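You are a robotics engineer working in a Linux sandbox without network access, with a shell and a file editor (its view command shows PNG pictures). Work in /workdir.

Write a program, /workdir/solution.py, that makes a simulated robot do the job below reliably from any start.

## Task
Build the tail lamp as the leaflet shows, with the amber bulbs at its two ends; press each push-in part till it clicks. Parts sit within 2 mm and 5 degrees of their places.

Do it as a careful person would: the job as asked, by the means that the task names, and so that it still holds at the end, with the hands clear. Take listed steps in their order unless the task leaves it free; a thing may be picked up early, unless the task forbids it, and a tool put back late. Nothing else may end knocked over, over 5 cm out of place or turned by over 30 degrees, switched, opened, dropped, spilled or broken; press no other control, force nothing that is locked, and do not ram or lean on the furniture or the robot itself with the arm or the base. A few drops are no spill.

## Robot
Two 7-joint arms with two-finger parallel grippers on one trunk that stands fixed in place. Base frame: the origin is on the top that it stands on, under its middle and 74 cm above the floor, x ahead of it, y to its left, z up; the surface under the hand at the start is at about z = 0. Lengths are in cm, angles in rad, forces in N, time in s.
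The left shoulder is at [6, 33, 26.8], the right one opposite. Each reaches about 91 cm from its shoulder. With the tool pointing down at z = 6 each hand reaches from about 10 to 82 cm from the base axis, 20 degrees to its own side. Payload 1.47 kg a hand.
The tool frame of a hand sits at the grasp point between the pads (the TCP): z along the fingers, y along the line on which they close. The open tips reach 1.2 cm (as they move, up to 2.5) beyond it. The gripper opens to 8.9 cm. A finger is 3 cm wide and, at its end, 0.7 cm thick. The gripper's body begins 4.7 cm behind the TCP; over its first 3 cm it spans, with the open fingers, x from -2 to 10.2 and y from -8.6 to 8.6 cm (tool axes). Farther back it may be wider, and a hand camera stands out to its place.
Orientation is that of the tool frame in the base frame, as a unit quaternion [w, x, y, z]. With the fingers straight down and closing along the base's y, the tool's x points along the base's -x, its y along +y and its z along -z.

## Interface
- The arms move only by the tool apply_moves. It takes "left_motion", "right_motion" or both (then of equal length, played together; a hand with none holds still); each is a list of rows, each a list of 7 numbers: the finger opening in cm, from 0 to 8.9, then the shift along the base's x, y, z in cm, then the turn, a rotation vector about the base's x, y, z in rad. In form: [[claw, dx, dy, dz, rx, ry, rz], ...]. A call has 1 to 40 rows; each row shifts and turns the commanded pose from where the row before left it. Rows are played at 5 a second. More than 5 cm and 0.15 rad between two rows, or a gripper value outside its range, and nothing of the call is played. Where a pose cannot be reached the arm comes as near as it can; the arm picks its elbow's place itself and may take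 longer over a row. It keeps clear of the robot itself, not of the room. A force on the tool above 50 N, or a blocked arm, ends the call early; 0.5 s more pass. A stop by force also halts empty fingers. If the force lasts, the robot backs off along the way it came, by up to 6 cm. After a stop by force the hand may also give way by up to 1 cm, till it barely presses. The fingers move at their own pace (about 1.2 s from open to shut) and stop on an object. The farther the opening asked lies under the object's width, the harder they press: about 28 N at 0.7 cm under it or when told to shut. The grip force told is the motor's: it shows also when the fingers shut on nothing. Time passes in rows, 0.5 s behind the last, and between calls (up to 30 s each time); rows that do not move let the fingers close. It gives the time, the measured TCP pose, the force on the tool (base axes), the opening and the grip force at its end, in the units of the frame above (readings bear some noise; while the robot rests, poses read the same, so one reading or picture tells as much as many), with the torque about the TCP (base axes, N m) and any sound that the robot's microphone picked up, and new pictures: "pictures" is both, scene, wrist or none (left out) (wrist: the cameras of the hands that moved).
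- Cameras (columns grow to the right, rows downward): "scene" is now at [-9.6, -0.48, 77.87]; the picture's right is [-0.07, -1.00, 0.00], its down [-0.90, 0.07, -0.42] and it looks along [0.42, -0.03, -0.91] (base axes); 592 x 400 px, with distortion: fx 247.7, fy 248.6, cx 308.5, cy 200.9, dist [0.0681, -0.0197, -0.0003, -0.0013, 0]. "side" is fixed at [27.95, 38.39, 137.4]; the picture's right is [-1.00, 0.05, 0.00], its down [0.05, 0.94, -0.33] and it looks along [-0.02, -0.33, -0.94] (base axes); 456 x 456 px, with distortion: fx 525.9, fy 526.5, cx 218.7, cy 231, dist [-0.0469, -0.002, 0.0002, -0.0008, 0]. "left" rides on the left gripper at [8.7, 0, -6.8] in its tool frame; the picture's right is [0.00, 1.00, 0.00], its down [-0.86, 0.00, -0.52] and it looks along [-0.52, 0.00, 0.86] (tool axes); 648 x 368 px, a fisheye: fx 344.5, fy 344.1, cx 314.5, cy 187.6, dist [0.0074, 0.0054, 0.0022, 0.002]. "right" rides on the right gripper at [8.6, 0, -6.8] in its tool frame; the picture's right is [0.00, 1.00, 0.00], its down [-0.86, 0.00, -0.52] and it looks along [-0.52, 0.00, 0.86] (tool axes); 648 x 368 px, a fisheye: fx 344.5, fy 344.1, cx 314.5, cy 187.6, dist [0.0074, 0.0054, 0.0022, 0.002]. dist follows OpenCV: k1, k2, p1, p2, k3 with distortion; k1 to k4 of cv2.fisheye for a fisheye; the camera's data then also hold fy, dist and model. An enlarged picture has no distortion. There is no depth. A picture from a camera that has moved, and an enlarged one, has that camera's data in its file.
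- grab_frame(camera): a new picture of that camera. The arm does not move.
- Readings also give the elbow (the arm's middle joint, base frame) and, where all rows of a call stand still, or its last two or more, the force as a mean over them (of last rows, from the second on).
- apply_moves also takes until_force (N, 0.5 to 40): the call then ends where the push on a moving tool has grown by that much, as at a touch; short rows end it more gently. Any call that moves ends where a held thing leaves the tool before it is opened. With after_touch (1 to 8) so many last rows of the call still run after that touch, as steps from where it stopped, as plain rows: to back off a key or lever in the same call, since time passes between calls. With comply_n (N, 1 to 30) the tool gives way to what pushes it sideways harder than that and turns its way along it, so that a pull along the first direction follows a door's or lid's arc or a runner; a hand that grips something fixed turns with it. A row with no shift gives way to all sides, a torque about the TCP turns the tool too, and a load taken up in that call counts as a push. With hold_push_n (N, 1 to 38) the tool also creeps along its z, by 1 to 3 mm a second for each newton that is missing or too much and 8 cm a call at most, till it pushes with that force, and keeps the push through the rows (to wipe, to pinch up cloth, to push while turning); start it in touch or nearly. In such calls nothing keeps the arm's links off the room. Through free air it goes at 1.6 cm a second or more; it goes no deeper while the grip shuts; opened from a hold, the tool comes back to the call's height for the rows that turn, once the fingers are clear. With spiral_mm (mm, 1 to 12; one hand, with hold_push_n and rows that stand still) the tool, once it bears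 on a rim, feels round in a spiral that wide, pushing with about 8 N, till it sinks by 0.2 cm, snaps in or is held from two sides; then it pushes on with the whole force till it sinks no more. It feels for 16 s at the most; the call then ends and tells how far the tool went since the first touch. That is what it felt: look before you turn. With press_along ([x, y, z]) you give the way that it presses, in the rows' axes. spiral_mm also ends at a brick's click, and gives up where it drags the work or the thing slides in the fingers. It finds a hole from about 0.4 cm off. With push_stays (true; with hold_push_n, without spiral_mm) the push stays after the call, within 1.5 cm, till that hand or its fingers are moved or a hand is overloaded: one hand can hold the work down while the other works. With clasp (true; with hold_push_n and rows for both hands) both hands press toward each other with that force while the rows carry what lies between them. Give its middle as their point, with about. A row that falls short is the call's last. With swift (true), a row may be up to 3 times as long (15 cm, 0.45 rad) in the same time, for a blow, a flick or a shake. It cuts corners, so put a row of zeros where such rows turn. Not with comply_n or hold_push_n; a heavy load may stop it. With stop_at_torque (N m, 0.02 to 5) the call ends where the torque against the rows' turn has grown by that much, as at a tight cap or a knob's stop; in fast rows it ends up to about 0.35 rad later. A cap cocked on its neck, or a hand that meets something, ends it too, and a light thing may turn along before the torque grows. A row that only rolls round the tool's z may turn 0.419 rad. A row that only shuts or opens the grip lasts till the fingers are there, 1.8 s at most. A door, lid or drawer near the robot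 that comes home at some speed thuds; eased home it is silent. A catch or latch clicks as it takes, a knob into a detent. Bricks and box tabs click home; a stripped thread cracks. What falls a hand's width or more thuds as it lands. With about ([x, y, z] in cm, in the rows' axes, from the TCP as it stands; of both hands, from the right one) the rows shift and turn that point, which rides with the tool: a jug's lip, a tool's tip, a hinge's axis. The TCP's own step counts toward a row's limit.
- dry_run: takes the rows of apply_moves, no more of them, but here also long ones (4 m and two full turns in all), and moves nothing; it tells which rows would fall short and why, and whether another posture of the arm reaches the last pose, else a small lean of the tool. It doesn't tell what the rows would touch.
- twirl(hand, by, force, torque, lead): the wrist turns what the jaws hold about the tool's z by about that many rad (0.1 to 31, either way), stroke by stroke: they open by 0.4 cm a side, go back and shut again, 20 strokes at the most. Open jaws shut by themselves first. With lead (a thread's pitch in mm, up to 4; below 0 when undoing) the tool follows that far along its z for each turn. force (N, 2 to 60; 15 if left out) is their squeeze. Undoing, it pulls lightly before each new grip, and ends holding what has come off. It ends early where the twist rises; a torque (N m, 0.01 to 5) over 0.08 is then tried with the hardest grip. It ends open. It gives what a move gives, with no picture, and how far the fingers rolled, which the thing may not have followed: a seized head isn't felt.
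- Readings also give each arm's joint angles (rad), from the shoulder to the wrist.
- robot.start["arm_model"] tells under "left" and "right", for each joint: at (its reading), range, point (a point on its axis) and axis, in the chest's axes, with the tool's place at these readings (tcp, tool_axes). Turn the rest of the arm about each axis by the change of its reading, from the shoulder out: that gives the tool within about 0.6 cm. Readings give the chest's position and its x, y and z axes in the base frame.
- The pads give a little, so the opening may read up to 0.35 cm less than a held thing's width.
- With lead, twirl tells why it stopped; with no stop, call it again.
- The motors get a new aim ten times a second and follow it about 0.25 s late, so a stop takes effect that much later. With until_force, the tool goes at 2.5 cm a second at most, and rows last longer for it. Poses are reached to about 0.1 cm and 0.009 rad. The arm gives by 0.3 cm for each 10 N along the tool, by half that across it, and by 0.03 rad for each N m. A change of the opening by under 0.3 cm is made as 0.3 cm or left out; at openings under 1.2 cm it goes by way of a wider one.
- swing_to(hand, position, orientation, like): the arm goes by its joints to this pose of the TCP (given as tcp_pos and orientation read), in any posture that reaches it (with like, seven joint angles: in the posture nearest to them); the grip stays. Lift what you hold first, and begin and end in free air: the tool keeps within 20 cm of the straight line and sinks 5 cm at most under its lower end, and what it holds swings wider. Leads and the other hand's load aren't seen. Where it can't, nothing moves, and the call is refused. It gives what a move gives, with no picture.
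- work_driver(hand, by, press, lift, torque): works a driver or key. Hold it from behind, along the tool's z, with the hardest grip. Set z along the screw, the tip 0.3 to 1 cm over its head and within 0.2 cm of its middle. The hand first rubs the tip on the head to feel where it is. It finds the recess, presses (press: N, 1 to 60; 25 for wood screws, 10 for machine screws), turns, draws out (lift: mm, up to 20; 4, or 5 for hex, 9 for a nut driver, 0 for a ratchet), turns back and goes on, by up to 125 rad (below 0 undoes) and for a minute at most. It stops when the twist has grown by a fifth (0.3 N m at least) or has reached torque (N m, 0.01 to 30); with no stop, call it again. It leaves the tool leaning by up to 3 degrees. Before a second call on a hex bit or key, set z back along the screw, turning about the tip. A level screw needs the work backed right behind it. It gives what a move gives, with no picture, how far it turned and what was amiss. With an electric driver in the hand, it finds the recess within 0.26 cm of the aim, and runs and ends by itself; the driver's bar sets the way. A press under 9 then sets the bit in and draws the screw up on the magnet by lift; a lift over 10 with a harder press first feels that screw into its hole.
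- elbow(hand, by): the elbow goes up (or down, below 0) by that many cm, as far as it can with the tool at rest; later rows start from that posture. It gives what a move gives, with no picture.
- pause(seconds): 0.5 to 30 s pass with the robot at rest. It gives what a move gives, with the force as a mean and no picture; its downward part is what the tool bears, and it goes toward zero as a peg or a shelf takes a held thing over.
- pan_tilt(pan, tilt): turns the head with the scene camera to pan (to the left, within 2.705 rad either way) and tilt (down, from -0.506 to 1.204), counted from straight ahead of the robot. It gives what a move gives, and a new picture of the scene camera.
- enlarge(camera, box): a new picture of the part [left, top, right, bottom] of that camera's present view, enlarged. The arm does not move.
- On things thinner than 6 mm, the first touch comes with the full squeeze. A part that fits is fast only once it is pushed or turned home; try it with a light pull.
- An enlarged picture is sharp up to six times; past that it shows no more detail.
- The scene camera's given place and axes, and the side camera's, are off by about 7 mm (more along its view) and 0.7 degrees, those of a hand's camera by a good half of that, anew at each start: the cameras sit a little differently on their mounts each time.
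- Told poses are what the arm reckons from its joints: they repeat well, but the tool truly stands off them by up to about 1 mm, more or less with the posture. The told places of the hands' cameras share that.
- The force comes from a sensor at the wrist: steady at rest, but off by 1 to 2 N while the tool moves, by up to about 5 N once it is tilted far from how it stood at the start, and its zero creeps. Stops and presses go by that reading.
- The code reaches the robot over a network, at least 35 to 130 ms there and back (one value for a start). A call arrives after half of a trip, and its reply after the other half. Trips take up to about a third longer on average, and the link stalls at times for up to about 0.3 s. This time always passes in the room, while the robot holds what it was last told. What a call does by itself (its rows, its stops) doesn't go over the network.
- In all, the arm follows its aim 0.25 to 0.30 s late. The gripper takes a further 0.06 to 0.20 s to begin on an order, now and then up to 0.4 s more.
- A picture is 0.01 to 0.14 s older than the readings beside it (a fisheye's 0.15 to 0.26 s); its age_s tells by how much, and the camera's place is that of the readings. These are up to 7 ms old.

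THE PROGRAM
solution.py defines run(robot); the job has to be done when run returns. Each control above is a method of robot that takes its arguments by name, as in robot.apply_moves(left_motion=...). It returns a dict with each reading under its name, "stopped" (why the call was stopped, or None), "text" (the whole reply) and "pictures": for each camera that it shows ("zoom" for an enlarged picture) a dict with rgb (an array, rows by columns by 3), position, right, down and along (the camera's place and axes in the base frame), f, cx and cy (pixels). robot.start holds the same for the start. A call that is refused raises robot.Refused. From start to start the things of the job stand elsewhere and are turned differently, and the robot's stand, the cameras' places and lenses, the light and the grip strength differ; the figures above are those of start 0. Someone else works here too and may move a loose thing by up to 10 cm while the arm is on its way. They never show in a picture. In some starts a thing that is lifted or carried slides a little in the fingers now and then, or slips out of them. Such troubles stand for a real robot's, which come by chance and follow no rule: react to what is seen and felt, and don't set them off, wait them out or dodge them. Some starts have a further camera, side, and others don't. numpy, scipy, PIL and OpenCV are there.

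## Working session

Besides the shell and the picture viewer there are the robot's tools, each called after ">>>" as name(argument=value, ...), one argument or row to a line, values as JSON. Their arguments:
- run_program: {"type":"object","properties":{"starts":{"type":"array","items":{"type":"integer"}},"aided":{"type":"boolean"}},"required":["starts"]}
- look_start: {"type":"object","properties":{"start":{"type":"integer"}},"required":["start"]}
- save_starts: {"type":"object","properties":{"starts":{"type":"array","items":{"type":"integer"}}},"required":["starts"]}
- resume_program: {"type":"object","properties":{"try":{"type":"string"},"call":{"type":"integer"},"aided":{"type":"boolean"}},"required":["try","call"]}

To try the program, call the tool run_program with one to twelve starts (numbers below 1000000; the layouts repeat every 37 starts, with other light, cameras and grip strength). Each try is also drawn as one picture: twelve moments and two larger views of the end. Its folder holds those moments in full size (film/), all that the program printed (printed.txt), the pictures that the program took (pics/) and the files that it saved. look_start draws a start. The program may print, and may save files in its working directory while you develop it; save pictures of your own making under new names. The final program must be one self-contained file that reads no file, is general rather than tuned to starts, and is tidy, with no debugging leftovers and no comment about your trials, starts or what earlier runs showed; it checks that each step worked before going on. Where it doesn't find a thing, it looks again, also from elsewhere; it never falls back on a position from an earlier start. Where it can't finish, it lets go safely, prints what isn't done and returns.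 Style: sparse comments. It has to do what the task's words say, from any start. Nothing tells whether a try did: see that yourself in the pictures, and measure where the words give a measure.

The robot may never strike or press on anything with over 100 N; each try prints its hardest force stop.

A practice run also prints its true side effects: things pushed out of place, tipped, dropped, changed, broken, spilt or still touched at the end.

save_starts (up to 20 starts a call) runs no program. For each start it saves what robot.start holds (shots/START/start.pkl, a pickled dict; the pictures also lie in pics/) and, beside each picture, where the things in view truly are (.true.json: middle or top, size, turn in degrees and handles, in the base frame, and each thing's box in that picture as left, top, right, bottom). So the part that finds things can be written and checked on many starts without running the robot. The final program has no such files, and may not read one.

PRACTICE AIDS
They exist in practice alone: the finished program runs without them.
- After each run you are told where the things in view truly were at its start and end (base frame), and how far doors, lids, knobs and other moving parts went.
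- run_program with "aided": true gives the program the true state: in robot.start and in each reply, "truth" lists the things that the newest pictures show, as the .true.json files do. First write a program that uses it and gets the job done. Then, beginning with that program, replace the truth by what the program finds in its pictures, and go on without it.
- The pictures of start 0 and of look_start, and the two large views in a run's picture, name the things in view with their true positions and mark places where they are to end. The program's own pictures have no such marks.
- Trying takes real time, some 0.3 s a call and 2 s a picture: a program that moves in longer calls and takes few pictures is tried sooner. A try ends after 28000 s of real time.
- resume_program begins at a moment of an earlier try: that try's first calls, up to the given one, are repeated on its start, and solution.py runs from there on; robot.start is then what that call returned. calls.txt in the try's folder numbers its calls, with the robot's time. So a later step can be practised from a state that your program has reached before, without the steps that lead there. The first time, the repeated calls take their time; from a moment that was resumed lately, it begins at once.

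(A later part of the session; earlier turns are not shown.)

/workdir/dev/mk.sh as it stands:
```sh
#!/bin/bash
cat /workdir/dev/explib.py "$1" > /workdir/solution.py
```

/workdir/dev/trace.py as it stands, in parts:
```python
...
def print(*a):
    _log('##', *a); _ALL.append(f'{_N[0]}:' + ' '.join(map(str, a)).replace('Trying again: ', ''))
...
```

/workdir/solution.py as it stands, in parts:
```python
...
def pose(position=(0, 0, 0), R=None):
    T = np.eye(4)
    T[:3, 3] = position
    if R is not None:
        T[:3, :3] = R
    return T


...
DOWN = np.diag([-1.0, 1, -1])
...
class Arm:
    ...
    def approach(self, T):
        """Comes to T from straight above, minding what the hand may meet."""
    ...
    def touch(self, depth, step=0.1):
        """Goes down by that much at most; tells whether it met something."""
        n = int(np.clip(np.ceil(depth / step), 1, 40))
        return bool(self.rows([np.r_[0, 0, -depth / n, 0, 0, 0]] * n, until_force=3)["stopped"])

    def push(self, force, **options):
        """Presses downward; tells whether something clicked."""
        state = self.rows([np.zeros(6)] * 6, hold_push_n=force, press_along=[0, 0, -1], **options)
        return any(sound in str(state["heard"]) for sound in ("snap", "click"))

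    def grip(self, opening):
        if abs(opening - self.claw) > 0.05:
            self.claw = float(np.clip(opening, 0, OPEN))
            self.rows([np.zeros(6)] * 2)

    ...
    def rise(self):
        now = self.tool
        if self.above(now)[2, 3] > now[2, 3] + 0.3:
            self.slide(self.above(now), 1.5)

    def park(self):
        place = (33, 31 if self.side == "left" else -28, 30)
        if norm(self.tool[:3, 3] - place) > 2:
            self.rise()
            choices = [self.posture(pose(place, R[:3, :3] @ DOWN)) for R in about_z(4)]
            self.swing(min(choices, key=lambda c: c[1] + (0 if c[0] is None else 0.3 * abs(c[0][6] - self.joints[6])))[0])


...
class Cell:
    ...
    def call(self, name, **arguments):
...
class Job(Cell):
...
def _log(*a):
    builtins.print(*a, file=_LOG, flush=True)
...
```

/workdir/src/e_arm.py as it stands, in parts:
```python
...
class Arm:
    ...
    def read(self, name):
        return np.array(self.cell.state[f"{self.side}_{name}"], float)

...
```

```bash
cd /workdir && grep -n "work_on\|^##" runs/015_start12/log.txt | cut -c1-100 | sed -n 16,70p; echo; awk '/> work_on amber/{f=1} f' runs/015_start12/log.txt | sed -E 's/\[<red lens.*\] = /= /' | cut -c1-260 | head -62
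```

```text
274:< work_on  = True  1.7s
275:> work_on reflector cup {[9.36 0.   2.8 ] t0 y0}
307:< work_on  = False  1.9s
308:> work_on reflector cup {[9.36 0.   2.8 ] t0 y0}
319:< work_on  = True  1.2s
320:> work_on amber bulb {[-9.36  0.    2.9 ] t0 y0}
346:## Trying again: the amber bulb cannot be fitted as it is held.
354:> work_on amber bulb {[-9.36  0.    2.9 ] t0 y0}
381:## Trying again: the amber bulb cannot be fitted as it is held.
389:> work_on amber bulb {[-9.36  0.    2.9 ] t0 y0}
414:## Trying again: the amber bulb cannot be fitted as it is held.
422:> work_on amber bulb {[-9.36  0.    2.9 ] t0 y0}
454:## Trying again: the amber bulb cannot be fitted as it is held.
462:> work_on amber bulb {[-9.36  0.    2.9 ] t0 y0}
501:< work_on  = True  1.6s
502:> work_on amber bulb {[9.36 0.   2.9 ] t0 y0}
528:## Trying again: the amber bulb cannot be fitted as it is held.
536:> work_on amber bulb {[9.36 0.   2.9 ] t0 y0}
561:## Trying again: the amber bulb cannot be fitted as it is held.
569:> work_on amber bulb {[9.36 0.   2.9 ] t0 y0}
596:## Trying again: the amber bulb cannot be fitted as it is held.
604:> work_on amber bulb {[9.36 0.   2.9 ] t0 y0}
631:## Trying again: the amber bulb cannot be fitted as it is held.
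639:> work_on amber bulb {[9.36 0.   2.9 ] t0 y0}
664:## Trying again: the amber bulb cannot be fitted as it is held.
672:> work_on amber bulb {[9.36 0.   2.9 ] t0 y0}
699:## Trying again: the amber bulb cannot be fitted as it is held.
707:> work_on amber bulb {[9.36 0.   2.9 ] t0 y0}
745:< work_on  = True  1.3s
746:> work_on clear bulb {[-2.77  0.    2.9 ] t0 y0}
775:## Trying again: the clear bulb cannot be fitted as it is held.
783:> work_on clear bulb {[-2.77  0.    2.9 ] t0 y0}
821:< work_on  = False  1.9s
822:> work_on clear bulb {[-2.77  0.    2.9 ] t0 y0}
852:## Trying again: the clear bulb cannot be fitted as it is held.
861:> work_on clear bulb {[-2.77  0.    2.9 ] t0 y0}
881:## Trying again: the fingers met something beside the clear bulb.
883:> work_on clear bulb {[-2.77  0.    2.9 ] t0 y0}
904:## Trying again: the clear bulb slipped out.
906:> work_on clear bulb {[-2.77  0.    2.9 ] t0 y0}
935:## Trying again: the clear bulb cannot be fitted as it is held.
943:> work_on clear bulb {[-2.77  0.    2.9 ] t0 y0}
970:## Trying again: the clear bulb cannot be fitted as it is held.
978:> work_on clear bulb {[-2.77  0.    2.9 ] t0 y0}
1003:## Trying again: the clear bulb cannot be fitted as it is held.
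1011:> work_on clear bulb {[-2.77  0.    2.9 ] t0 y0}
1038:## Trying again: the clear bulb cannot be fitted as it is held.
1046:> work_on clear bulb {[-2.77  0.    2.9 ] t0 y0}
1072:## Trying again: the clear bulb cannot be fitted as it is held.
1080:> work_on clear bulb {[-2.77  0.    2.9 ] t0 y0}
1119:< work_on  = False  2.4s
1120:> work_on clear bulb {[-2.77  0.    2.9 ] t0 y0}
1148:## Trying again: the clear bulb cannot be fitted as it is held.
1158:## Not fitted: clear bulb, clear bulb, small bulb, indicator lens, indicator lens, red lens, sm

> work_on amber bulb {[-9.36  0.    2.9 ] t0 y0}
> inspect <amber bulb [33.77 28.71  3.  ] t2 y-0 s0.58>
  272 swing l   -> [35.69 27.66 14.21] t0 F[0.3 0.3 0. ] w8.88 g0   
  275 swing l   -> [34.86 30.65 14.21] t0 F[ 0.1  0.1 -0.2] w8.88 g0   
  278 swing l   -> [31.53 28.7  14.19] t0 F[0.4 0.3 0.2] w8.88 g0   
< find [V58 V59 V60] amber bulb [[33.77 28.71  3.  ]] = [<amber bulb [33.79 28.69  2.9 ] t0 y0 s0.72>] 0.71/0.86 0.2s
< best_twin [V58 V59 V60] <amber bulb [33.79 28.69  2.9 ] t0 y0 s0.58> = 0.44  0.2s
< inspect  = [left [V58 V59 V60]] <amber bulb [33.79 28.69  2.9 ] t0 y90 s0.58> 0.9s
> sits <amber bulb [33.79 28.69  2.9 ] t0 y90 s0.58> {[-9.36  0.    2.9 ] t0 y0} [V58 V59 V60]
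< sits  = False  0.0s
< direct <amber bulb [33.79 28.69  2.9 ] t0 y90 s0.58> {[31.41  9.43  2.9 ] t0 y-83} = [0.90 {[ 0.   -0.    4.46] t180 y-87} 1.95 {[31.41  9.43  2.9 ] t0 y97}] pitch -0 tip [ 0.   -0.    1.95] pick tilt 0 0.1s
> pick left <amber bulb [33.79 28.69  2.9 ] t0 y90 s0.58> {[ 0.   -0.    4.46] t180 y-87} 1.95
  281 apply l [0. 0. 0.]  -> [31.55 28.75 14.18] t0 F[ 0.4  0.  -0.1] w2.64 g0   
  282 swing l   -> [33.79 28.71  9.78] t0 F[ 0.2  0.2 -0.3] w2.64 g0   
  283 apply l [-0.   -0.03 -1.69] until_force=5 -> [33.75 28.65  8.17] t0 F[0.  0.2 0.1] w2.60 g0   
  284 apply l [0.04 0.03 0.  ] until_force=8 -> [33.86 28.66  8.18] t0 F[0.2 0.2 0.1] w2.60 g0   
  285 apply l [-0.07  0.02 -0.01] until_force=8 -> [33.73 28.65  8.17] t1 F[0.1 0.2 0. ] w2.64 g0   
  286 apply l [0.06 0.03 0.  ] until_force=8 -> [33.83 28.75  8.16] t0 F[ 0.1  0.2 -0.2] w2.64 g0   
  287 apply l [ 0.    0.   -2.68] until_force=3 -> [33.83 28.69  5.39] t0 F[ 0.4  0.3 -0.1] w2.60 g0   
  288 apply l [0. 0. 0.]  -> [33.82 28.69  5.38] t0 F[ 0.2  0.  -0.1] w1.96 g28   
  289 apply l [0.  0.  1.2]  -> [33.79 28.71  6.67] t0 F[ 0.2  0.  -0.6] w1.96 g28   
  290 apply l [0.   0.   4.99]  -> [33.8  28.73 11.67] t0 F[ 0.1 -0.2  0. ] w1.96 g27   
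  291 swing l   -> [53.76 14.08 12.08] t0 F[0.1 0.1 0. ] w1.96 g28   
< best_twin [V61] <amber bulb [53.67 14.01  9.69] t1 y86 s0.83> = 0.40  0.1s
< find_held V61 {[53.7  14.02 12.09] t180 y-0} <amber bulb [-0.03 -0.    2.48] t180 y-87 s0.70> [-0.03  0.    2.21] True = <amber bulb [-0.04  0.02  2.4 ] t179 y-96 s0.83> moved [-0.01  0.02 -0.08] [ 0.01 -0.02 -0.16] 0.2s
> insert left {[-9.36  0.    2.9 ] t0 y0}
## Trying again: the amber bulb cannot be fitted as it is held.
> put_aside left
> set_down left {[45.33 13.63  4.28] t179 y-120}
  294 swing l   -> [45.36 13.67 11.6 ] t1 F[ 0.2 -0.2 -0.1] w1.96 g27   
  295 apply l [-0.03 -0.03 -6.33] until_force=5 -> [45.3  13.63  5.2 ] t1 F[ 0.3 -0.4  0.2] w1.96 g28   
  296 apply l [ 0.   0.  -1.5] until_force=3 -> [45.34 13.67  4.31] t1 F[0.3 0.3 0.4] w1.96 g28  STOP  the force on the tool changed by as much as was asked; the commanded  
  297 apply l [0. 0. 0.]  -> [45.34 13.67  4.31] t1 F[0.  0.1 0.1] w2.92 g0   
  298 apply l [0.   0.   5.53]  -> [45.3  13.64  9.83] t1 F[ 0.4 -0.2 -0.1] w2.92 g0   
> work_on amber bulb {[-9.36  0.    2.9 ] t0 y0}
> inspect <amber bulb [45.31 13.69  1.92] t0 y-24 s1.00>
  299 apply l [0. 0. 0.]  -> [45.31 13.63  9.82] t1 F[0.  0.1 0.2] w8.88 g0   
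  300 swing l   -> [44.21 11.74 13.15] t0 F[ 0.2  0.1 -0.2] w8.88 g0   
  303 swing l   -> [47.54 13.66 13.14] t0 F[ 0.1 -0.2 -0.2] w8.88 g0   
  306 swing l   -> [44.23 15.57 13.12] t0 F[-0.1 -0.1  0. ] w8.88 g0   
< find [V62 V63 V64] amber bulb [[45.31 13.69  1.92]] = [<amber bulb [45.31 13.72  1.87] t0 y-0 s0.64>] 0.65/0.79 0.3s
< best_twin [V62 V63 V64] <amber bulb [45.31 13.72  1.87] t0 y-0 s1.00> = 0.58  0.2s
< inspect  = [left [V62 V63 V64]] <amber bulb [45.31 13.72  1.87] t0 y145 s1.00> 0.8s
> sits <amber bulb [45.31 13.72  1.87] t0 y145 s1.00> {[-9.36  0.    2.9 ] t0 y0} [V62 V63 V64]
< sits  = False  0.0s
< direct <amber bulb [45.31 13.72  1.87] t0 y145 s1.00> {[31.41  9.43  2.9 ] t0 y-83} = [0.77 {[-0.   -0.    4.46] t180 y-178} 1.95 {[31.41  9.43  2.9 ] t0 y97}] pitch -0 tip [-0.   -0.    1.95] pick tilt 0 0.1s
> pick left <amber bulb [45.31 13.72  1.87] t0 y145 s1.00> {[-0.   -0.    4.46] t180 y-178} 1.95
  309 apply l [0. 0. 0.]  -> [44.24 15.55 13.11] t0 F[ 0.3  0.  -0.4] w2.64 g0   
  310 swing l   -> [45.28 13.68  9.84] t0 F[0.2 0.  0.3] w2.64 g0   
  311 apply l [ 0.02  0.04 -2.78] until_force=5 -> [45.32 13.78  7.06] t0 F[ 0.3  0.2 -0.1] w2.64 g0   
  312 apply l [-0.02 -0.06  0.  ] until_force=8 -> [45.31 13.78  7.05] t0 F[0.3 0.4 0. ] w2.64 g0   
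  313 apply l [-0.01 -0.06  0.01] until_force=8 -> [45.24 13.66  7.06] t0 F[ 0.2  0.2 -0.2] w2.64 g0   
  314 apply l [0.06 0.06 0.  ] until_force=8 -> [45.33 13.75  7.04] t0 F[ 0.1 -0.1 -0.3] w2.64 g0   
  315 apply l [ 0.    0.   -2.59] until_force=3 -> [45.29 13.67  4.53] t0 F[ 0.4  0.5 -0.2] w2.64 g0   
  316 apply l [0. 0. 0.]  -> [45.3  13.68  4.55] t0 F[0.4 0.1 0. ] w1.96 g28   
  317 apply l [0.  0.  1.2]  -> [45.32 13.76  5.77] t0 F[0.  0.2 0. ] w1.96 g28   
  318 apply l [0.   0.   6.09]  -> [45.28 13.7  11.85] t0 F[ 0.3 -0.5 -0.2] w1.96 g28   
  319 swing l   -> [53.11  3.87 12.25] t0 F[-0.2  0.   0.1] w1.96 g28   
< best_twin [V65] <amber bulb [53.19  3.81  9.77] t3 y148 s0.95> = 0.38  0.1s
< find_held V65 {[53.11  3.9  12.23] t180 y-30} <amber bulb [-0.02  0.    2.68] t180 y-178 s0.70> [-0.02  0.    2.21] True = <amber bulb [0.12 0.04 2.46] t177 y-179 s0.95> moved [ 0.14  0.04 -0.22] [-0.01 -0.05 -0.02] 0.2s
> insert left {[-9.36  0.    2.9 ] t0 y0}
## Trying again: the amber bulb cannot be fitted as it is held.
```

```bash
cd /workdir && cat > dev/errs.py <<'EOF'
import re,sys,numpy as np
np.set_printoptions(precision=3,suppress=True,linewidth=200)
L=open(sys.argv[1]).read().split('\n')
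rows=[]
for l in L:
    m=re.match(r'\s+(\d+) (swing|apply) (\w) (\[[^\]]*\])?(.*?)-> \[([^\]]*)\]',l)
    if m:
        d=np.array(m[4][1:-1].split(),float) if m[4] else None
        rows.append((int(m[1]),m[2],d,np.array(m[6].split(),float),'STOP' in l or 'hold_push' in l))
R=[]
for a,b,c in zip(rows,rows[1:],rows[2:]):
    if b[1]=='apply' and c[1]=='apply' and b[0]==a[0]+1 and c[0]==b[0]+1 and not(a[4] or b[4] or c[4]):
        R.append(np.r_[b[3]-a[3]-b[2],c[3]-b[3]-c[2],b[2],c[2]])
R=np.array(R);print(len(R))
small=lambda d:(np.abs(d).max(1)<.2)&(np.abs(d).max(1)>0)
for name,m in (('all',np.ones(len(R),bool)),('small->small',small(R[:,6:9])&small(R[:,9:12])),('small->down',small(R[:,6:9])&(R[:,11]<-1)),('down->small',small(R[:,9:12])&(R[:,8]<-1)),('->zero',(R[:,9:12]==0).all(1))):
    r=R[m];print(name,len(r),'sd',r[:,3:6].std(0),'mean',r[:,3:6].mean(0),'lag1',np.array([np.corrcoef(r[:,k],r[:,3+k])[0,1] for k in range(3)]),'vs cmd',np.array([np.corrcoef(r[:,9+k],r[:,3+k])[0,1] for k in range(2)]))
EOF
python3 dev/errs.py runs/015_start12/log.txt 2>/dev/null; sed -n '480,501p;728,745p;800,821p;875,905p' runs/015_start12/log.txt | sed -E 's/\[<red lens.*\] = /= /' | cut -c1-230; sed -n 100,112p runs/015_start12/calls.txt | cut -c1-250
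```

```text
205
all 205 sd [0.035 0.038 0.038] mean [-0.002 -0.001  0.003] lag1 [-0.231 -0.264 -0.054] vs cmd [0.372 0.225]
small->small 38 sd [0.045 0.045 0.031] mean [-0.006 -0.002  0.003] lag1 [-0.618 -0.463 -0.09 ] vs cmd [0.618 0.463]
small->down 26 sd [0.032 0.039 0.061] mean [ 0.006 -0.013 -0.004] lag1 [-0.095 -0.596 -0.296] vs cmd [nan nan]
down->small 30 sd [0.039 0.039 0.014] mean [0.003 0.01  0.005] lag1 [-0.416 -0.06  -0.158] vs cmd [0.416 0.06 ]
->zero 54 sd [0.016 0.023 0.025] mean [ 0.002 -0.007 -0.004] lag1 [-0.089 -0.231 -0.194] vs cmd [nan nan]
  400 apply l [ 0.02  0.05 -0.02] until_force=8 -> [45.31 13.55  7.  ] t1 F[ 0.3 -0.3 -0.3] w2.68 g0   
  401 apply l [ 0.    0.   -2.58] until_force=3 -> [45.3  13.57  4.37] t1 F[ 0.2 -0.1  0. ] w2.68 g0   
  402 apply l [0. 0. 0.]  -> [45.3  13.57  4.39] t1 F[0.1 0.1 0.2] w1.96 g28   
  403 apply l [0.  0.  1.2]  -> [45.31 13.61  5.6 ] t1 F[-0.1  0.1 -0.4] w1.96 g28   
  404 apply l [0.   0.   6.14]  -> [45.32 13.59 11.84] t1 F[ 0.5 -0.1 -0.4] w1.96 g28   
  405 swing l   -> [49.85 15.87 12.13] t0 F[ 0.2 -0.3 -0.1] w1.96 g28   
< best_twin [V77] <amber bulb [49.87 15.91  9.67] t0 y153 s0.88> = 0.43  0.1s
< find_held V77 {[49.84 15.86 12.17] t180 y60} <amber bulb [ 0.04 -0.    2.56] t180 y-93 s0.70> [0.04 0.   2.21] True = <amber bulb [0.07 0.01 2.5 ] t180 y-97 s0.88> moved [ 0.03  0.01 -0.05] [-0.   -0.   -0.06] 0.1s
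> insert left {[-9.36  0.    2.9 ] t0 y0}
  408 swing l   -> [31.32  9.48 11.68] t0 F[ 0.3  0.  -0.6] w1.96 g28   
  409 apply l [ 0.01 -0.05 -2.8 ] until_force=5 -> [31.31  9.37  8.85] t0 F[ 0.2  0.  -0.2] w1.96 g28   
< find_held V78 {[31.34  9.41  8.83] t180 y1} <amber bulb [0.07 0.01 2.5 ] t180 y-97 s0.88> [0.07 0.   2.21] False = <amber bulb [0.05 0.03 2.48] t180 y-97 s0.82> moved [-0.01  0.02 -0.02] [-0. -0.  0.] 0.0s
< refit_housing [V78] {[32.6   0.15  0.  ] t0 y-83} [-9.36  0.    2.9 ] = [{[32.66  0.07  0.04] t0 y-83} 0.71] moved [ 0.08 -0.07  0.04] -0.003 0.1s
  411 apply l [ 0.09 -0.03  0.08] until_force=8 -> [31.47  9.4   8.97] t0 F[-0.2 -0.1 -0.7] w1.96 g27   
  412 apply l [-0.04 -0.02 -0.06] until_force=8 -> [31.37  9.4   8.86] t1 F[ 0.2  0.  -0.5] w1.96 g27   
  413 apply l [ 0.06 -0.02  0.05] until_force=8 -> [31.47  9.34  8.92] t0 F[ 0.3  0.  -0.3] w1.96 g28   
  414 apply l [ 0.   0.  -2.1] until_force=3 -> [31.44  9.37  7.44] t0 F[0.  0.1 0.3] w1.96 g28  STOP  the force on the tool changed by as much as was asked; the commanded  
  415 apply l [0. 0. 0.] hold_push_n=29 -> [31.45  9.37  7.16] t1 F[-3.3  3.6 27.8] w1.96 g28 HEARD snap  
  416 apply l [0. 0. 0.]  -> [31.45  9.37  7.15] t1 F[ 0.6  0.1 -0.3] w2.52 g0   
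  417 apply l [0.   0.   2.69]  -> [30.98  9.66  8.62] t1 F[ 0.2  0.2 -0.5] w2.52 g0   
< insert  = True  0.2s
< work_on  = True  1.6s
  599 swing l   -> [40.9  15.71 12.93] t0 F[ 0.   0.  -0.1] w1.96 g28   
< best_twin [V106] <amber bulb [40.91 15.71 10.29] t1 y69 s0.85> = 0.43  0.1s
< find_held V106 {[40.94 15.68 12.91] t180 y120} <amber bulb [ 0.02 -0.    2.67] t180 y50 s0.70> [0.02 0.   2.21] True = <amber bulb [0.04 0.   2.62] t179 y49 s0.85> moved [ 0.02  0.01 -0.05] [-0.01 -0.02 -0.02] 0.1s
> insert left {[9.36 0.   2.9 ] t0 y0}
  602 swing l   -> [33.71 -9.17 12.46] t1 F[ 0.2  0.1 -0.5] w1.96 g28   
  603 apply l [ 0.06 -0.   -3.46] until_force=5 -> [33.82 -9.22  9.  ] t1 F[0.2 0.4 0. ] w1.96 g28   
< find_held V107 {[33.8  -9.21  8.99] t179 y-33} <amber bulb [0.04 0.   2.62] t179 y49 s0.85> [0.04 0.   2.21] False = <amber bulb [0.06 0.03 2.51] t178 y50 s0.84> moved [ 0.02  0.02 -0.1 ] [-0.01  0.04  0.  ] 0.0s
< refit_housing [V107] {[32.66  0.07  0.  ] t0 y-83} [9.36 0.   2.9 ] = [{[32.54  0.17  0.05] t0 y-83} 0.67] moved [-0.12  0.1   0.05] -0.001 0.1s
  605 apply l [-0.07  0.09 -0.05] until_force=8 -> [33.7  -9.1   8.99] t2 F[-0.1  0.  -0.2] w1.96 g27   
  606 apply l [ 0.03 -0.02 -0.05] until_force=8 -> [33.81 -9.09  8.88] t2 F[ 0.3 -0.1 -0.2] w1.96 g28   
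  607 apply l [-0.08 -0.03  0.06] until_force=8 -> [33.71 -9.09  8.97] t2 F[ 0.   0.4 -0.5] w1.96 g28   
  608 apply l [ 0.   0.  -2.1] until_force=3 -> [33.77 -9.13  7.88] t2 F[ 1.1 -0.5 -0.7] w1.96 g28  STOP  the force on the tool changed by as much as was asked; the commanded  
  609 apply l [0. 0. 0.] hold_push_n=8 spiral_mm=3 -> [33.69 -9.01  7.56] t1 F[ 0.9 -0.9  0.8] w1.96 g28  STOP  it sank and bears again, or is held from two sides; the commanded pos [-0.07, 0.18, 0.03]
  610 apply l [0. 0. 0.] hold_push_n=29 -> [33.76 -9.06  7.38] t1 F[-0.6  0.8 25. ] w1.96 g28 HEARD snap  
  611 apply l [0. 0. 0.]  -> [33.75 -9.06  7.37] t0 F[-0.3 -0.1  0. ] w2.60 g0   
  612 apply l [0.   0.   3.11]  -> [33.44 -8.48  8.98] t1 F[ 0.   0.3 -0.3] w2.60 g0   
< insert  = True  0.2s
< work_on  = True  1.3s
< direct <clear bulb [45.3  13.65  0.97] t90 y30 s1.00> {[32.2   2.92  2.9 ] t0 y-83} = None  0.0s
< direct <clear bulb [46.2   6.6   0.97] t90 y180 s1.00> {[32.2   2.92  2.9 ] t0 y-83} = [3.32 {[1.04 1.15 4.63] t160 y48} 1.95 {[32.2   2.92  2.9 ] t0 y-83}] pitch 20 tip [0.46 0.51 2.27] pick tilt 70 0.0s
> pick left <clear bulb [45.04 11.32  0.95] t90 y17 s1.00> {[1.32 1.47 3.55] t150 y48} 1.95
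  653 apply l [0. 0. 0.]  -> [45.23 11.56 13.71] t0 F[ 0.1 -0.2 -0.6] w2.64 g0   
  654 swing l   -> [49.22  6.04 25.46] t13 F[-0.1  0.  -0.3] w2.64 g0   
  655 swing l   -> [45.54  9.74 10.59] t60 F[-1.   0.4  1. ] w2.64 g0   
  656 apply l [-0.02 -0.02 -5.23] until_force=5 -> [45.53  9.75  5.28] t60 F[-0.9  0.1  1.5] w2.64 g0   
  657 apply l [-0.01 -0.03  0.  ] until_force=8 -> [45.53  9.75  5.3 ] t60 F[-0.9  0.2  1.2] w2.64 g0   
  658 apply l [ 0.    0.   -2.37] until_force=3 -> [45.54  9.72  2.88] t60 F[-1.   0.4  1.4] w2.64 g0   
  659 apply l [0. 0. 0.]  -> [45.57  9.73  2.89] t60 F[-1.1  0.5  1.4] w1.96 g28   
  660 apply l [0.  0.  1.2]  -> [45.51  9.66  4.07] t60 F[-1.2  0.3  1.1] w1.96 g28   
  661 apply l [0.   0.   7.21]  -> [45.49  9.75 11.26] t60 F[-1.3  0.2  0.8] w1.96 g28   
> set_down left {[46.2   8.28  2.95] t120 y-90}
  662 swing l   -> [42.56  6.73 18.19] t31 F[-1.   0.   0.2] w1.96 g28   
  663 swing l   -> [38.38  2.3  17.21] t32 F[-0.8  0.4 -0.4] w1.96 g28   
  664 swing l   -> [46.22  8.33 11.25] t60 F[ 0.1  0.5 -0.2] w1.96 g28   
  665 apply l [-0.02 -0.06 -7.3 ] until_force=5 -> [46.2   8.34  3.88] t60 F[0.2 0.6 0. ] w1.96 g28   
  666 apply l [ 0.   0.  -1.5] until_force=3 -> [46.19  8.29  2.83] t60 F[0.  0.5 0.4] w1.96 g28  STOP  the force on the tool changed by as much as was asked; the commanded  
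  667 apply l [0. 0. 0.]  -> [46.19  8.29  2.82] t60 F[-0.1  0.6  0. ] w2.92 g0   
  668 apply l [0.   0.   7.79]  -> [46.19  8.29 10.67] t60 F[ 0.1  0.2 -0.2] w2.92 g0   
< restage  = True  0.5s
< work_on  = False  1.9s
  712 apply l [0. 0. 0.]  -> [48.14  7.7  12.06] t0 F[-0.4  0.   0. ] w2.68 g0   
  713 swing l   -> [51.14 12.91 16.4 ] t23 F[-0.2  0.1 -0.3] w2.68 g0   
  714 swing l   -> [46.59  9.27 10.28] t70 F[ 0.1  0.8 -0.1] w2.68 g0   
  715 apply l [ 0.01  0.01 -5.18] until_force=5 -> [46.63  9.3   5.11] t70 F[-0.1  0.6  0. ] w2.68 g0   
  716 apply l [-0.03 -0.02  0.  ] until_force=8 -> [46.62  9.31  5.1 ] t71 F[0.2 0.5 0. ] w2.68 g0   
  717 apply l [ 0.    0.   -2.59] until_force=3 -> [46.6   9.3   2.77] t71 F[-0.1  0.7  0.2] w2.68 g0  STOP  the force on the tool changed by as much as was asked; the commanded  
## Trying again: the fingers met something beside the clear bulb.
  718 apply l [0.   0.   7.52]  -> [46.55  9.32 10.27] t71 F[ 0.1  0.7 -0.2] w2.68 g0   
> work_on clear bulb {[-2.77  0.    2.9 ] t0 y0}
> inspect <clear bulb [30.85 34.49  2.83] t2 y-0 s0.50>
  719 apply l [0. 0. 0.]  -> [46.55  9.32 10.26] t71 F[ 0.2  0.6 -0.2] w8.88 g0   
  720 swing l   -> [51.14 20.68 19.94] t43 F[ 0.2  0.2 -0.6] w8.88 g0   
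  721 swing l   -> [31.98 32.61 14.04] t0 F[ 0.2  0.  -0.4] w8.88 g0   
  724 swing l   -> [31.95 36.42 14.  ] t0 F[-0.3 -0.2 -0.1] w8.88 g0   
  727 swing l   -> [28.61 34.57 14.01] t0 F[-0.5  0.2 -0.4] w8.88 g0   
< find [V122 V123 V124] clear bulb [[30.85 34.49  2.83]] = [<clear bulb [30.86 34.47  2.77] t1 y0 s0.54>] 0.47/0.79 0.2s
< best_twin [V122 V123 V124] <clear bulb [30.86 34.47  2.77] t1 y0 s0.50> = 0.80  0.2s
< inspect  = [left [V122 V123 V124]] <clear bulb [30.86 34.47  2.77] t1 y75 s0.50> 0.8s
> sits <clear bulb [30.86 34.47  2.77] t1 y75 s0.50> {[-2.77  0.    2.9 ] t0 y0} [V122 V123 V124]
< sits  = False  0.0s
< direct <clear bulb [30.86 34.47  2.77] t1 y75 s0.50> {[32.2   2.92  2.9 ] t0 y-83} = [1.00 {[ 0.   -0.    4.46] t180 y-79} 1.95 {[32.2   2.92  2.9 ] t0 y-83}] pitch -0 tip [ 0.   -0.    1.95] pick tilt 1 0.1s
> pick left <clear bulb [30.86 34.47  2.77] t1 y75 s0.50> {[ 0.   -0.    4.46] t180 y-79} 1.95
  730 apply l [0. 0. 0.]  -> [28.62 34.58 13.99] t0 F[-0.6  0.  -0.3] w2.68 g0   
  731 swing l   -> [30.84 34.56 10.55] t1 F[ 0.   0.  -0.4] w2.68 g0   
  732 apply l [-0.01 -0.06 -2.54] until_force=5 -> [30.82 34.48  7.99] t1 F[-0.4  0.  -0.4] w2.68 g0   
  733 apply l [0.01 0.02 0.  ] until_force=8 -> [30.82 34.49  8.  ] t1 F[-0.2  0.   0. ] w2.68 g0   
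  734 apply l [ 0.    0.   -2.64] until_force=3 -> [30.82 34.46  5.29] t1 F[ 0.  -0.4 -0.5] w2.68 g0   
  735 apply l [0. 0. 0.]  -> [30.83 34.46  5.29] t1 F[ 0.1 -0.1  0.1] w1.92 g28   
  736 apply l [0.  0.  1.2]  -> [30.86 34.47  6.49] t1 F[-0.1  0.1 -0.8] w1.92 g0   
## Trying again: the clear bulb slipped out.
  737 apply l [0.   0.   4.01]  -> [30.88 34.5  10.53] t1 F[ 0.1  0.1 -0.2] w1.92 g28   
100 156.3 s swing_to
101 157.4 s pause
102 157.4 s enlarge
103 160.4 s swing_to
104 161.5 s pause
105 161.6 s enlarge
106 163.7 s apply_moves
107 165.4 s swing_to
108 167.7 s apply_moves
109 168.9 s apply_moves
110 170.1 s apply_moves
111 171.3 s apply_moves
112 174.6 s apply_moves
```

```bash
cd /workdir && tail -2 runs/015_start12/calls.txt; cat mk.sh; cat > /tmp/x.py <<'EOF'
def run(robot):
    global _LOG
    _LOG = open('log.txt', 'w')
    j = Job(robot); a = j.arms['left']
    def show(tag):
        t = j.state['text']
        _log(tag, '|', ' '.join(l for l in t.split('\n') if not any(k in l for k in ('joint', 'elbow', 'right_', 'chest', 'head', 'orientation', 'torque')))[:900])
    for arm in (a.other, a): arm.park()
    a.grip(0.6)
    for variant in range(4):
        a.approach(pose((47, 12, 4), DOWN))
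        a.touch(2.5); show('touch')
        a.push(29, **({'comply_n': 2} if variant != 1 else {})); show('push')
        if variant == 2:
            j.call('pause', seconds=0.5); show('pause')
        if variant == 3:
            a.rows([np.r_[0, 0, 0.001, 0, 0, 0]] * 2, until_force=3); show('tiny')
        else:
            a.grip(2.0); show('open')
        a.rows([np.r_[0, 0, 0.5, 0, 0, 0]] * 4 + [np.zeros(6)]); show('rise')
        a.grip(0.6)
    a.rise()
EOF
./mk.sh dev /tmp/x.py; tail -3 solution.py
```

```text
932 1623.9 s apply_moves
933 1626.4 s swing_to
#!/bin/sh
# mk.sh [final]: builds solution.py from src (with the trace unless final)
cd /workdir
if [ "$1" = final ]; then cat src/a_geom.py src/b_kin.py src/c_cues.py src/c_view.py src/d_lamp.py src/d_parts.py src/d_find.py src/e_arm.py src/f_plan.py src/g_cell.py src/h_job.py > solution.py
else (echo "import os; os.environ['OMP_NUM_THREADS'] = os.environ['OPENBLAS_NUM_THREADS'] = '1'"; cat src/a_geom.py src/b_kin.py src/c_cues.py src/c_view.py src/d_lamp.py src/d_parts.py src/d_find.py src/e_arm.py src/f_plan.py src/g_cell.py src/h_job.py dev/trace.py $2) > solution.py; fi
python -c "import solution" && wc -l solution.py
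1853 solution.py
        a.rows([np.r_[0, 0, 0.5, 0, 0, 0]] * 4 + [np.zeros(6)]); show('rise')
        a.grip(0.6)
    a.rise()
```

>>> run_program(
  starts=[12],
)

```text
start 12: the program ran to its end; ended at 71 s after 35 calls; force stops 0; side effects: none; picture: runs/016_start12/film.png
truly, at the start (base frame, cm): tail lamp housing middle [32.6, 0.2, 1.9], turned -83.0 degrees; reflector cup middle [47.8, 38.2, 1.8], turned -90.0 degrees; reflector cup middle [47.8, 31.2, 1.8], turned -90.0 degrees; reflector cup middle [39.4, 41.7, 1.8], turned 86.0 degrees; reflector cup middle [47.5, 24.0, 1.8], turned 127.0 degrees; steel collar middle [37.3, 32.8, 2.0], turned 172.0 degrees; steel collar middle [37.0, 27.2, 2.0], turned 12.0 degrees; amber bulb middle [33.8, 28.7, 3.0], turned -90.0 degrees; clear bulb middle [31.8, 43.0, 1.9], turned 107.0 degrees; clear bulb middle [30.9, 34.5, 2.8], turned -103.0 degrees; amber bulb middle [25.3, 23.9, 2.8], turned 148.0 degrees; small plate bulb middle [40.8, 23.7, 2.3], turned -90.0 degrees; red lens middle [52.2, -31.3, 3.2], turned 67.0 degrees; indicator lens middle [40.2, -24.2, 3.2], turned -89.0 degrees; indicator lens middle [40.2, -39.2, 3.2], turned -139.0 degrees; small plate lens middle [51.6, -42.6, 2.2], turned 90.0 degrees
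truly, at the end (base frame, cm): tail lamp housing middle [32.6, 0.2, 1.9], turned -83.0 degrees; reflector cup middle [47.8, 38.2, 1.8], turned -90.0 degrees; reflector cup middle [47.8, 31.2, 1.8], turned -90.0 degrees; reflector cup middle [39.4, 41.7, 1.8], turned 86.0 degrees; reflector cup middle [47.5, 24.0, 1.8], turned 127.0 degrees; steel collar middle [37.3, 32.8, 2.0], turned 172.0 degrees; steel collar middle [37.0, 27.2, 2.0], turned 12.0 degrees; amber bulb middle [33.8, 28.7, 3.0], turned -90.0 degrees; clear bulb middle [31.8, 43.0, 1.9], turned 107.0 degrees; clear bulb middle [30.9, 34.5, 2.8], turned -103.0 degrees; amber bulb middle [25.3, 23.9, 2.8], turned 148.0 degrees; small plate bulb middle [40.8, 23.7, 2.3], turned -90.0 degrees; red lens middle [52.2, -31.3, 3.2], turned 67.0 degrees; indicator lens middle [40.2, -24.2, 3.2], turned -89.0 degrees; indicator lens middle [40.2, -39.2, 3.2], turned -139.0 degrees; small plate lens middle [51.6, -42.6, 2.2], turned 90.0 degrees
```

```bash
cd /workdir && cut -c1-620 runs/016_start12/log.txt | sed -n 4,16p; echo; grep -E '^  [0-9]' runs/016_start12/log.txt | sed -n 11,40p | cut -c1-130; cat runs/016_start12/printed.txt | tail -3
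```

```text
  4 swing l   -> [46.99 12.02  9.75] t0 F[0.2 0.5 0.4] w0.56 g0   
  5 apply l [ 0.01 -0.02 -5.75] until_force=5 -> [46.98 11.95  4.01] t0 F[-0.1  0.3  0. ] w0.56 g0   
  6 apply l [ 0.   0.  -2.5] until_force=3 -> [47.02 12.02  2.54] t0 F[-0.1 -0.1  0.9] w0.56 g0  STOP  the force on the tool changed by as much as was asked; the commanded  
touch | clock: 15.0 left_tcp_pos: [47.02, 12.02, 2.54] left_force: [-0.1, -0.1, 0.9] left_gripper_width: 0.56 left_grip_force: 0.1 stopped in row 17 (left hand): the force on the tool changed by as much as was asked; the commanded pose now lies on the row's line, as far along as the tool got
  7 apply l [0. 0. 0.] hold_push_n=29 -> [47.04 12.    2.52] t0 F[-1.1  1.  25.4] w0.60 g0   
push | clock: 16.8 left_tcp_pos: [47.04, 12.0, 2.52] left_force: [-1.1, 1.0, 25.4] left_mean force: [-4.85, 2.63, 22.08] left_gripper_width: 0.6 left_grip_force: 0.3
  8 apply l [0. 0. 0.]  -> [47.06 12.01  2.56] t0 F[ 0.  -0.4  1. ] w1.96 g0   
open | clock: 18.7 left_tcp_pos: [47.06, 12.01, 2.56] left_force: [0.0, -0.4, 1.0] left_mean force: [-0.15, -0.06, 1.16] left_gripper_width: 1.96 left_grip_force: 0.0
  9 apply l [0. 0. 2.]  -> [46.38 12.31  2.97] t1 F[0.3 0.1 0. ] w2.00 g0   
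rise | clock: 20.2 left_tcp_pos: [46.38, 12.31, 2.97] left_force: [0.3, 0.1, 0.0] left_gripper_width: 2.0 left_grip_force: 0.1
  10 apply l [0. 0. 0.]  -> [46.38 12.31  2.96] t1 F[0.  0.4 0.2] w0.56 g0   
  11 apply l [0.   0.   6.87]  -> [46.4  12.3   9.83] t1 F[-0.1 -0.2 -0.4] w0.56 g0   
  12 swing l   -> [46.99 11.97  9.83] t0 F[0.2 0.1 0. ] w0.56 g0   

  11 apply l [0.   0.   6.87]  -> [46.4  12.3   9.83] t1 F[-0.1 -0.2 -0.4] w0.56 g0   
  12 swing l   -> [46.99 11.97  9.83] t0 F[0.2 0.1 0. ] w0.56 g0   
  13 apply l [ 0.01  0.03 -5.83] until_force=5 -> [47.   12.06  3.94] t0 F[0.2 0.4 0. ] w0.56 g0   
  14 apply l [ 0.   0.  -2.5] until_force=3 -> [47.02 11.99  2.56] t0 F[-0.4  0.   0.4] w0.56 g0  STOP  the force on the tool chan
  15 apply l [0. 0. 0.] hold_push_n=29 -> [47.05 11.96  2.54] t0 F[-13.5   5.6  29.3] w0.60 g1   
  16 apply l [0. 0. 0.]  -> [47.06 11.9   2.56] t0 F[-0.1 -0.3  1. ] w1.96 g0   
  17 apply l [0. 0. 2.]  -> [46.96 11.99  3.27] t0 F[0.  0.  0.1] w1.96 g0   
  18 apply l [0. 0. 0.]  -> [46.96 11.99  3.27] t0 F[-0.1  0.1  0.1] w0.56 g0   
  19 apply l [0.   0.   6.53]  -> [47.02 12.01  9.85] t0 F[ 0.   0.2 -0.2] w0.56 g0   
  20 swing l   -> [47.02 12.    9.83] t0 F[0.  0.1 0. ] w0.56 g0   
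  21 apply l [-0.02  0.   -5.83] until_force=5 -> [46.99 11.96  3.89] t0 F[-0.4  0.2  0.1] w0.56 g0   
  22 apply l [ 0.   0.  -2.5] until_force=3 -> [47.02 12.03  2.55] t0 F[-0.1  0.2  0.7] w0.56 g0  STOP  the force on the tool chan
  23 apply l [0. 0. 0.] hold_push_n=29 -> [47.04 12.02  2.53] t0 F[-1.8  0.5 26.4] w0.56 g0   
  25 apply l [0. 0. 0.]  -> [47.05 12.02  2.58] t0 F[-0.1 -0.6  1. ] w1.96 g0   
  26 apply l [0. 0. 2.]  -> [46.35 12.33  2.97] t1 F[-0.3  0.5 -0.5] w1.96 g0   
  27 apply l [0. 0. 0.]  -> [46.35 12.33  2.97] t1 F[-0.5  0.3 -0.4] w0.52 g0   
  28 apply l [0.   0.   6.86]  -> [46.29 12.36  9.8 ] t1 F[-0.1  0.1  0.3] w0.52 g0   
  29 swing l   -> [47.03 12.06  9.8 ] t0 F[-0.2  0.   0.1] w0.52 g0   
  30 apply l [-0.03 -0.06 -5.8 ] until_force=5 -> [46.99 11.85  3.98] t0 F[0.  0.  0.4] w0.52 g0   
  31 apply l [ 0.   0.  -2.5] until_force=3 -> [47.03 11.87  2.52] t0 F[-0.2  0.4  0.8] w0.52 g0  STOP  the force on the tool chan
  32 apply l [0. 0. 0.] hold_push_n=29 -> [47.06 11.86  2.51] t0 F[-2.2  1.4 26.2] w0.52 g0   
  33 apply l [0. 0. 0.] until_force=3 -> [47.06 11.86  2.51] t0 F[-2.2  1.2 26.4] w0.52 g0   
  34 apply l [0. 0. 2.]  -> [46.42 12.19  2.95] t1 F[-0.1  0.3  0. ] w0.52 g0   
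  35 apply l [0.   0.   6.88]  -> [46.4  12.21  9.86] t1 F[-0.3  0.2  0.1] w0.52 g0   
```

```bash
cd /workdir && cat src/b_kin.py; grep -n "def fingertip" -A16 src/*.py | cut -d- -f3- | head -30; sed -n '861,874p' runs/015_start12/log.txt | sed -E 's/\[<red lens.*\] = /= /' | cut -c1-250 | grep -v "^  "
```

```text
# ---------------------------------------------------------------- the arms and the room

SHOULDER = {"left": np.array([6, 33, 26.8]), "right": np.array([6, -33, 26.8])}
SIGNS = {"left": np.array([-1, 1, -1, 1, -1, 1, -1.0]), "right": np.ones(7)}
UPPER, FORE, WRIST, HAND = np.array([[5.25, 0, 29.3], [-7.75, 0, 34.25], [-7.6, 0, 9.7], [0, 0, 14.98]])
LOWEST = np.array([-3.05, -1.5, -3.05, 0.0, -2.4, -0.7, -3.05])
HIGHEST = np.array([3.05, 2.05, 3.05, 3.02, 2.4, 3.1, 3.05])
FLANGE = np.diag([-1.0, -1, 1])
DOWN = np.diag([-1.0, 1, -1])
CAMERA = pose((8.66, 0, -6.78), turn(Y * -0.544) @ turn(Z * TAU / 4))
OPEN = 8.9
# Balls that cover an arm: link, place on it, radius toward the room, radius toward the robot.
BALLS = np.array([
    (0, 0, 0, 10, 10.5, 5), (0, 0, 0, 20, 10, 5), (0, 5.25, 0, 29.3, 12, 8),
    (1, -7.75, 0, 8, 11, 7), (1, -7.75, 0, 17, 7.5, 5), (1, -7.75, 0, 26, 8, 5),
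    (2, 0, 0, 0, 9, 6), (2, -7.6, 0, 0, 7, 5), (2, -7.6, 0, 7, 4.5, 4.2),
    (3, 0, 0, -13, 4.5, 4.2), (3, 0, 2.2, -8.5, 3.8, 3.6), (3, 0, -2.2, -8.5, 3.8, 3.6),
    (3, 0, 6, -4.5, 2.6, 2.2), (3, 0, -6, -4.5, 2.6, 2.2), (3, 9.3, 0, -7.8, 2.6, 2.4), (3, 6, 0, -13, 2.5, 2.5)])
LINK = BALLS[:, 0].astype(int)


def spin(axis, angles):
    c, s = np.cos(angles), np.sin(angles)
    R = np.zeros(np.shape(angles) + (3, 3))
    i, j = (axis + 1) % 3, (axis + 2) % 3
    R[..., axis, axis], R[..., i, i], R[..., j, j], R[..., j, i], R[..., i, j] = 1, c, c, s, -s
    return R


def links(side, q):
    """Origins and axes of the upper arm, forearm, wrist and tool for each row of joint angles."""
    q = np.atleast_2d(q) * SIGNS[side]
    upper = spin(2, q[:, 0]) @ spin(1, q[:, 1]) @ spin(2, q[:, 2])
    fore = upper @ spin(1, q[:, 3])
    wrist = fore @ spin(2, q[:, 4]) @ spin(1, q[:, 5])
    tool = wrist @ spin(2, q[:, 6]) @ FLANGE
    steps = np.stack([0 * upper[:, 0] + SHOULDER[side], upper @ UPPER, fore @ FORE, wrist @ WRIST + tool @ HAND], 1)
    return steps.cumsum(1), np.stack([upper, fore, wrist, tool], 1)


def balls(side, q):
    origins, axes = links(side, q)
    return origins[:, LINK] + np.einsum("nbij,bj->nbi", axes[:, LINK], BALLS[:, 1:4])


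def postures(side, T, n=120):
    """All joint angles that put the tool at T, one family for each angle of the last joint."""
    q7 = np.linspace(-2.95, 2.95, n)
    wrist = T[:3, :3] @ FLANGE @ spin(2, -q7)
    reach = T[:3, 3] - T[:3, :3] @ HAND - wrist @ WRIST - SHOULDER[side]
    bend = ((reach ** 2).sum(1) - UPPER @ UPPER - FORE @ FORE) / (2 * norm(UPPER) * norm(FORE))
    q4 = np.arccos(np.clip(bend, -1, 1)) + np.arctan2(UPPER[0], UPPER[2]) - np.arctan2(FORE[0], FORE[2])
    in_fore, in_wrist = spin(1, -q4) @ UPPER + FORE, np.einsum("nji,nj->ni", wrist, reach)
    sine = -in_wrist[:, 1] / np.minimum(in_fore[:, 0], -1e-6)
    valid = (np.abs(bend) < 1) & (np.abs(sine) < 1)
    found = []
    for q5 in (np.arcsin(np.clip(sine, -1, 1)), wrap(np.pi - np.arcsin(np.clip(sine, -1, 1)))):
        q6 = wrap(np.arctan2(in_fore[:, 0] * np.cos(q5), in_fore[:, 2]) - np.arctan2(in_wrist[:, 0], in_wrist[:, 2]))
        R = wrist @ spin(1, -q6) @ spin(2, -q5) @ spin(1, -q4)
        for s in (1, -1):
            shoulder = (np.arctan2(s * R[:, 1, 2], s * R[:, 0, 2]), s * np.arccos(np.clip(R[:, 2, 2], -1, 1)),
                        np.arctan2(s * R[:, 2, 1], -s * R[:, 2, 0]))
            found.append(np.stack([*shoulder, q4, q5, q6, q7], 1)[valid])
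    q = np.vstack(found) * SIGNS[side]
    return q[((q > LOWEST + 0.06) & (q < HIGHEST - 0.06)).all(1)]


class Room:
    """What the arms must keep off: the table, two walls, the leaflet and the robot's own columns."""

    def __init__(self):
        self.right, self.back, self.left = -52.0, 66.0, 54.0
        self.leaflet, self.half = pose((49, 5, 0)), 35.0

    def gap(self, points, radius):
        x, y, z = np.moveaxis(points, -1, 0)
        behind, aside, _ = np.moveaxis(move(inv(self.leaflet), points), -1, 0)
        outside = np.stack([z * 0.515 - behind * 0.857, np.abs(aside) - self.half, z - 26])
        leaflet = np.where(outside.max(0) > 0, norm(np.moveaxis(np.maximum(outside, 0), 0, -1)), outside.max(0))
        shelf = np.maximum(self.left + 2 - y, z - 16)
        return np.min([y - self.right, self.back - x, leaflet, shelf, z], axis=0) - radius

    @staticmethod
    def gap_to_robot(points, radius, side=None):
        x, y, z = np.moveaxis(points, -1, 0)
        gaps = [np.hypot(x + np.maximum(z - 30, 0) * 0.18, y) - np.where(z < 3, 6.5, np.where(z > 62, 9, 3.5))]
        for name, (sx, sy, sz) in SHOULDER.items():
            wide = np.where(z < 2.5, 6.6, 5.2 if name == side else np.where(z < 18, 5.2, 10))
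            gaps.append(np.hypot(np.hypot(x - sx, y - sy), np.maximum(z - sz, 0)) - wide)
        return np.min(gaps, axis=0) - radius
src/d_lamp.py:31:def fingertip(opening):
    """How far the fingers reach beyond the TCP."""
    return 5.5 * np.sqrt(1 - ((opening / 2 - 0.9) / 5.5) ** 2) - 2.99


def finger_shape(opening):
    tip, solids = fingertip(opening), []
    for s in (-1, 1):
        for inner, outer, half, end, length, r in ((0, 0.7, 1.6, 0, 4, 0.5), (0.7, 1.2, 0.8, 0.7, 3.6, 0)):
            solids.append(block(half, length / 2, s * (opening / 2 + inner), s * (opening / 2 + outer), 0, tip - end - length / 2, r)[:, [0, 2, 1]])
        solids.append(np.vstack([oblong(1.5, 1.3, tip - 4, 0, s * (opening / 2 + 1.7)), oblong(1.5, 2.6, -6, 0, s * (opening / 4 + 3.6))]))
    return Shape(solids)


def plan_of(view, image, middle, half, z, step):
    """The picture laid flat on the plane at that height; rows run along y and columns along x."""
    xs, ys = (middle[k] + np.arange(-half[k], half[k] + 1e-6, step) for k in (0, 1))
> work_on clear bulb {[-2.77  0.    2.9 ] t0 y0}
> inspect <clear bulb [46.22  6.63  0.96] t90 y0 s1.00>
< find [V119 V120 V121] clear bulb [[46.22  6.63  0.96]] = [<clear bulb [46.59  6.52  0.98] t90 y-0 s0.53>] 0.58/0.69 0.3s
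< best_twin [V119 V120 V121] <clear bulb [46.59  6.52  0.98] t90 y-0 s1.00> = 0.79  0.2s
< inspect  = [left [V119 V120 V121]] <clear bulb [46.59  6.52  0.98] t90 y-0 s1.00> 0.8s
> sits <clear bulb [46.59  6.52  0.98] t90 y-0 s1.00> {[-2.77  0.    2.9 ] t0 y0} [V119 V120 V121]
< sits  = False  0.0s
< direct <clear bulb [46.59  6.52  0.98] t90 y-0 s1.00> {[32.2   2.92  2.9 ] t0 y-83} = [3.33 {[-0.99 -1.19  4.63] t160 y-130} 1.95 {[32.2   2.92  2.9 ] t0 y97}] pitch 20 tip [-0.44 -0.53  2.27] pick tilt 70 0.1s
> pick left <clear bulb [46.59  6.52  0.98] t90 y-0 s1.00> {[-0.99 -1.19  4.63] t160 y-130} 1.95
```

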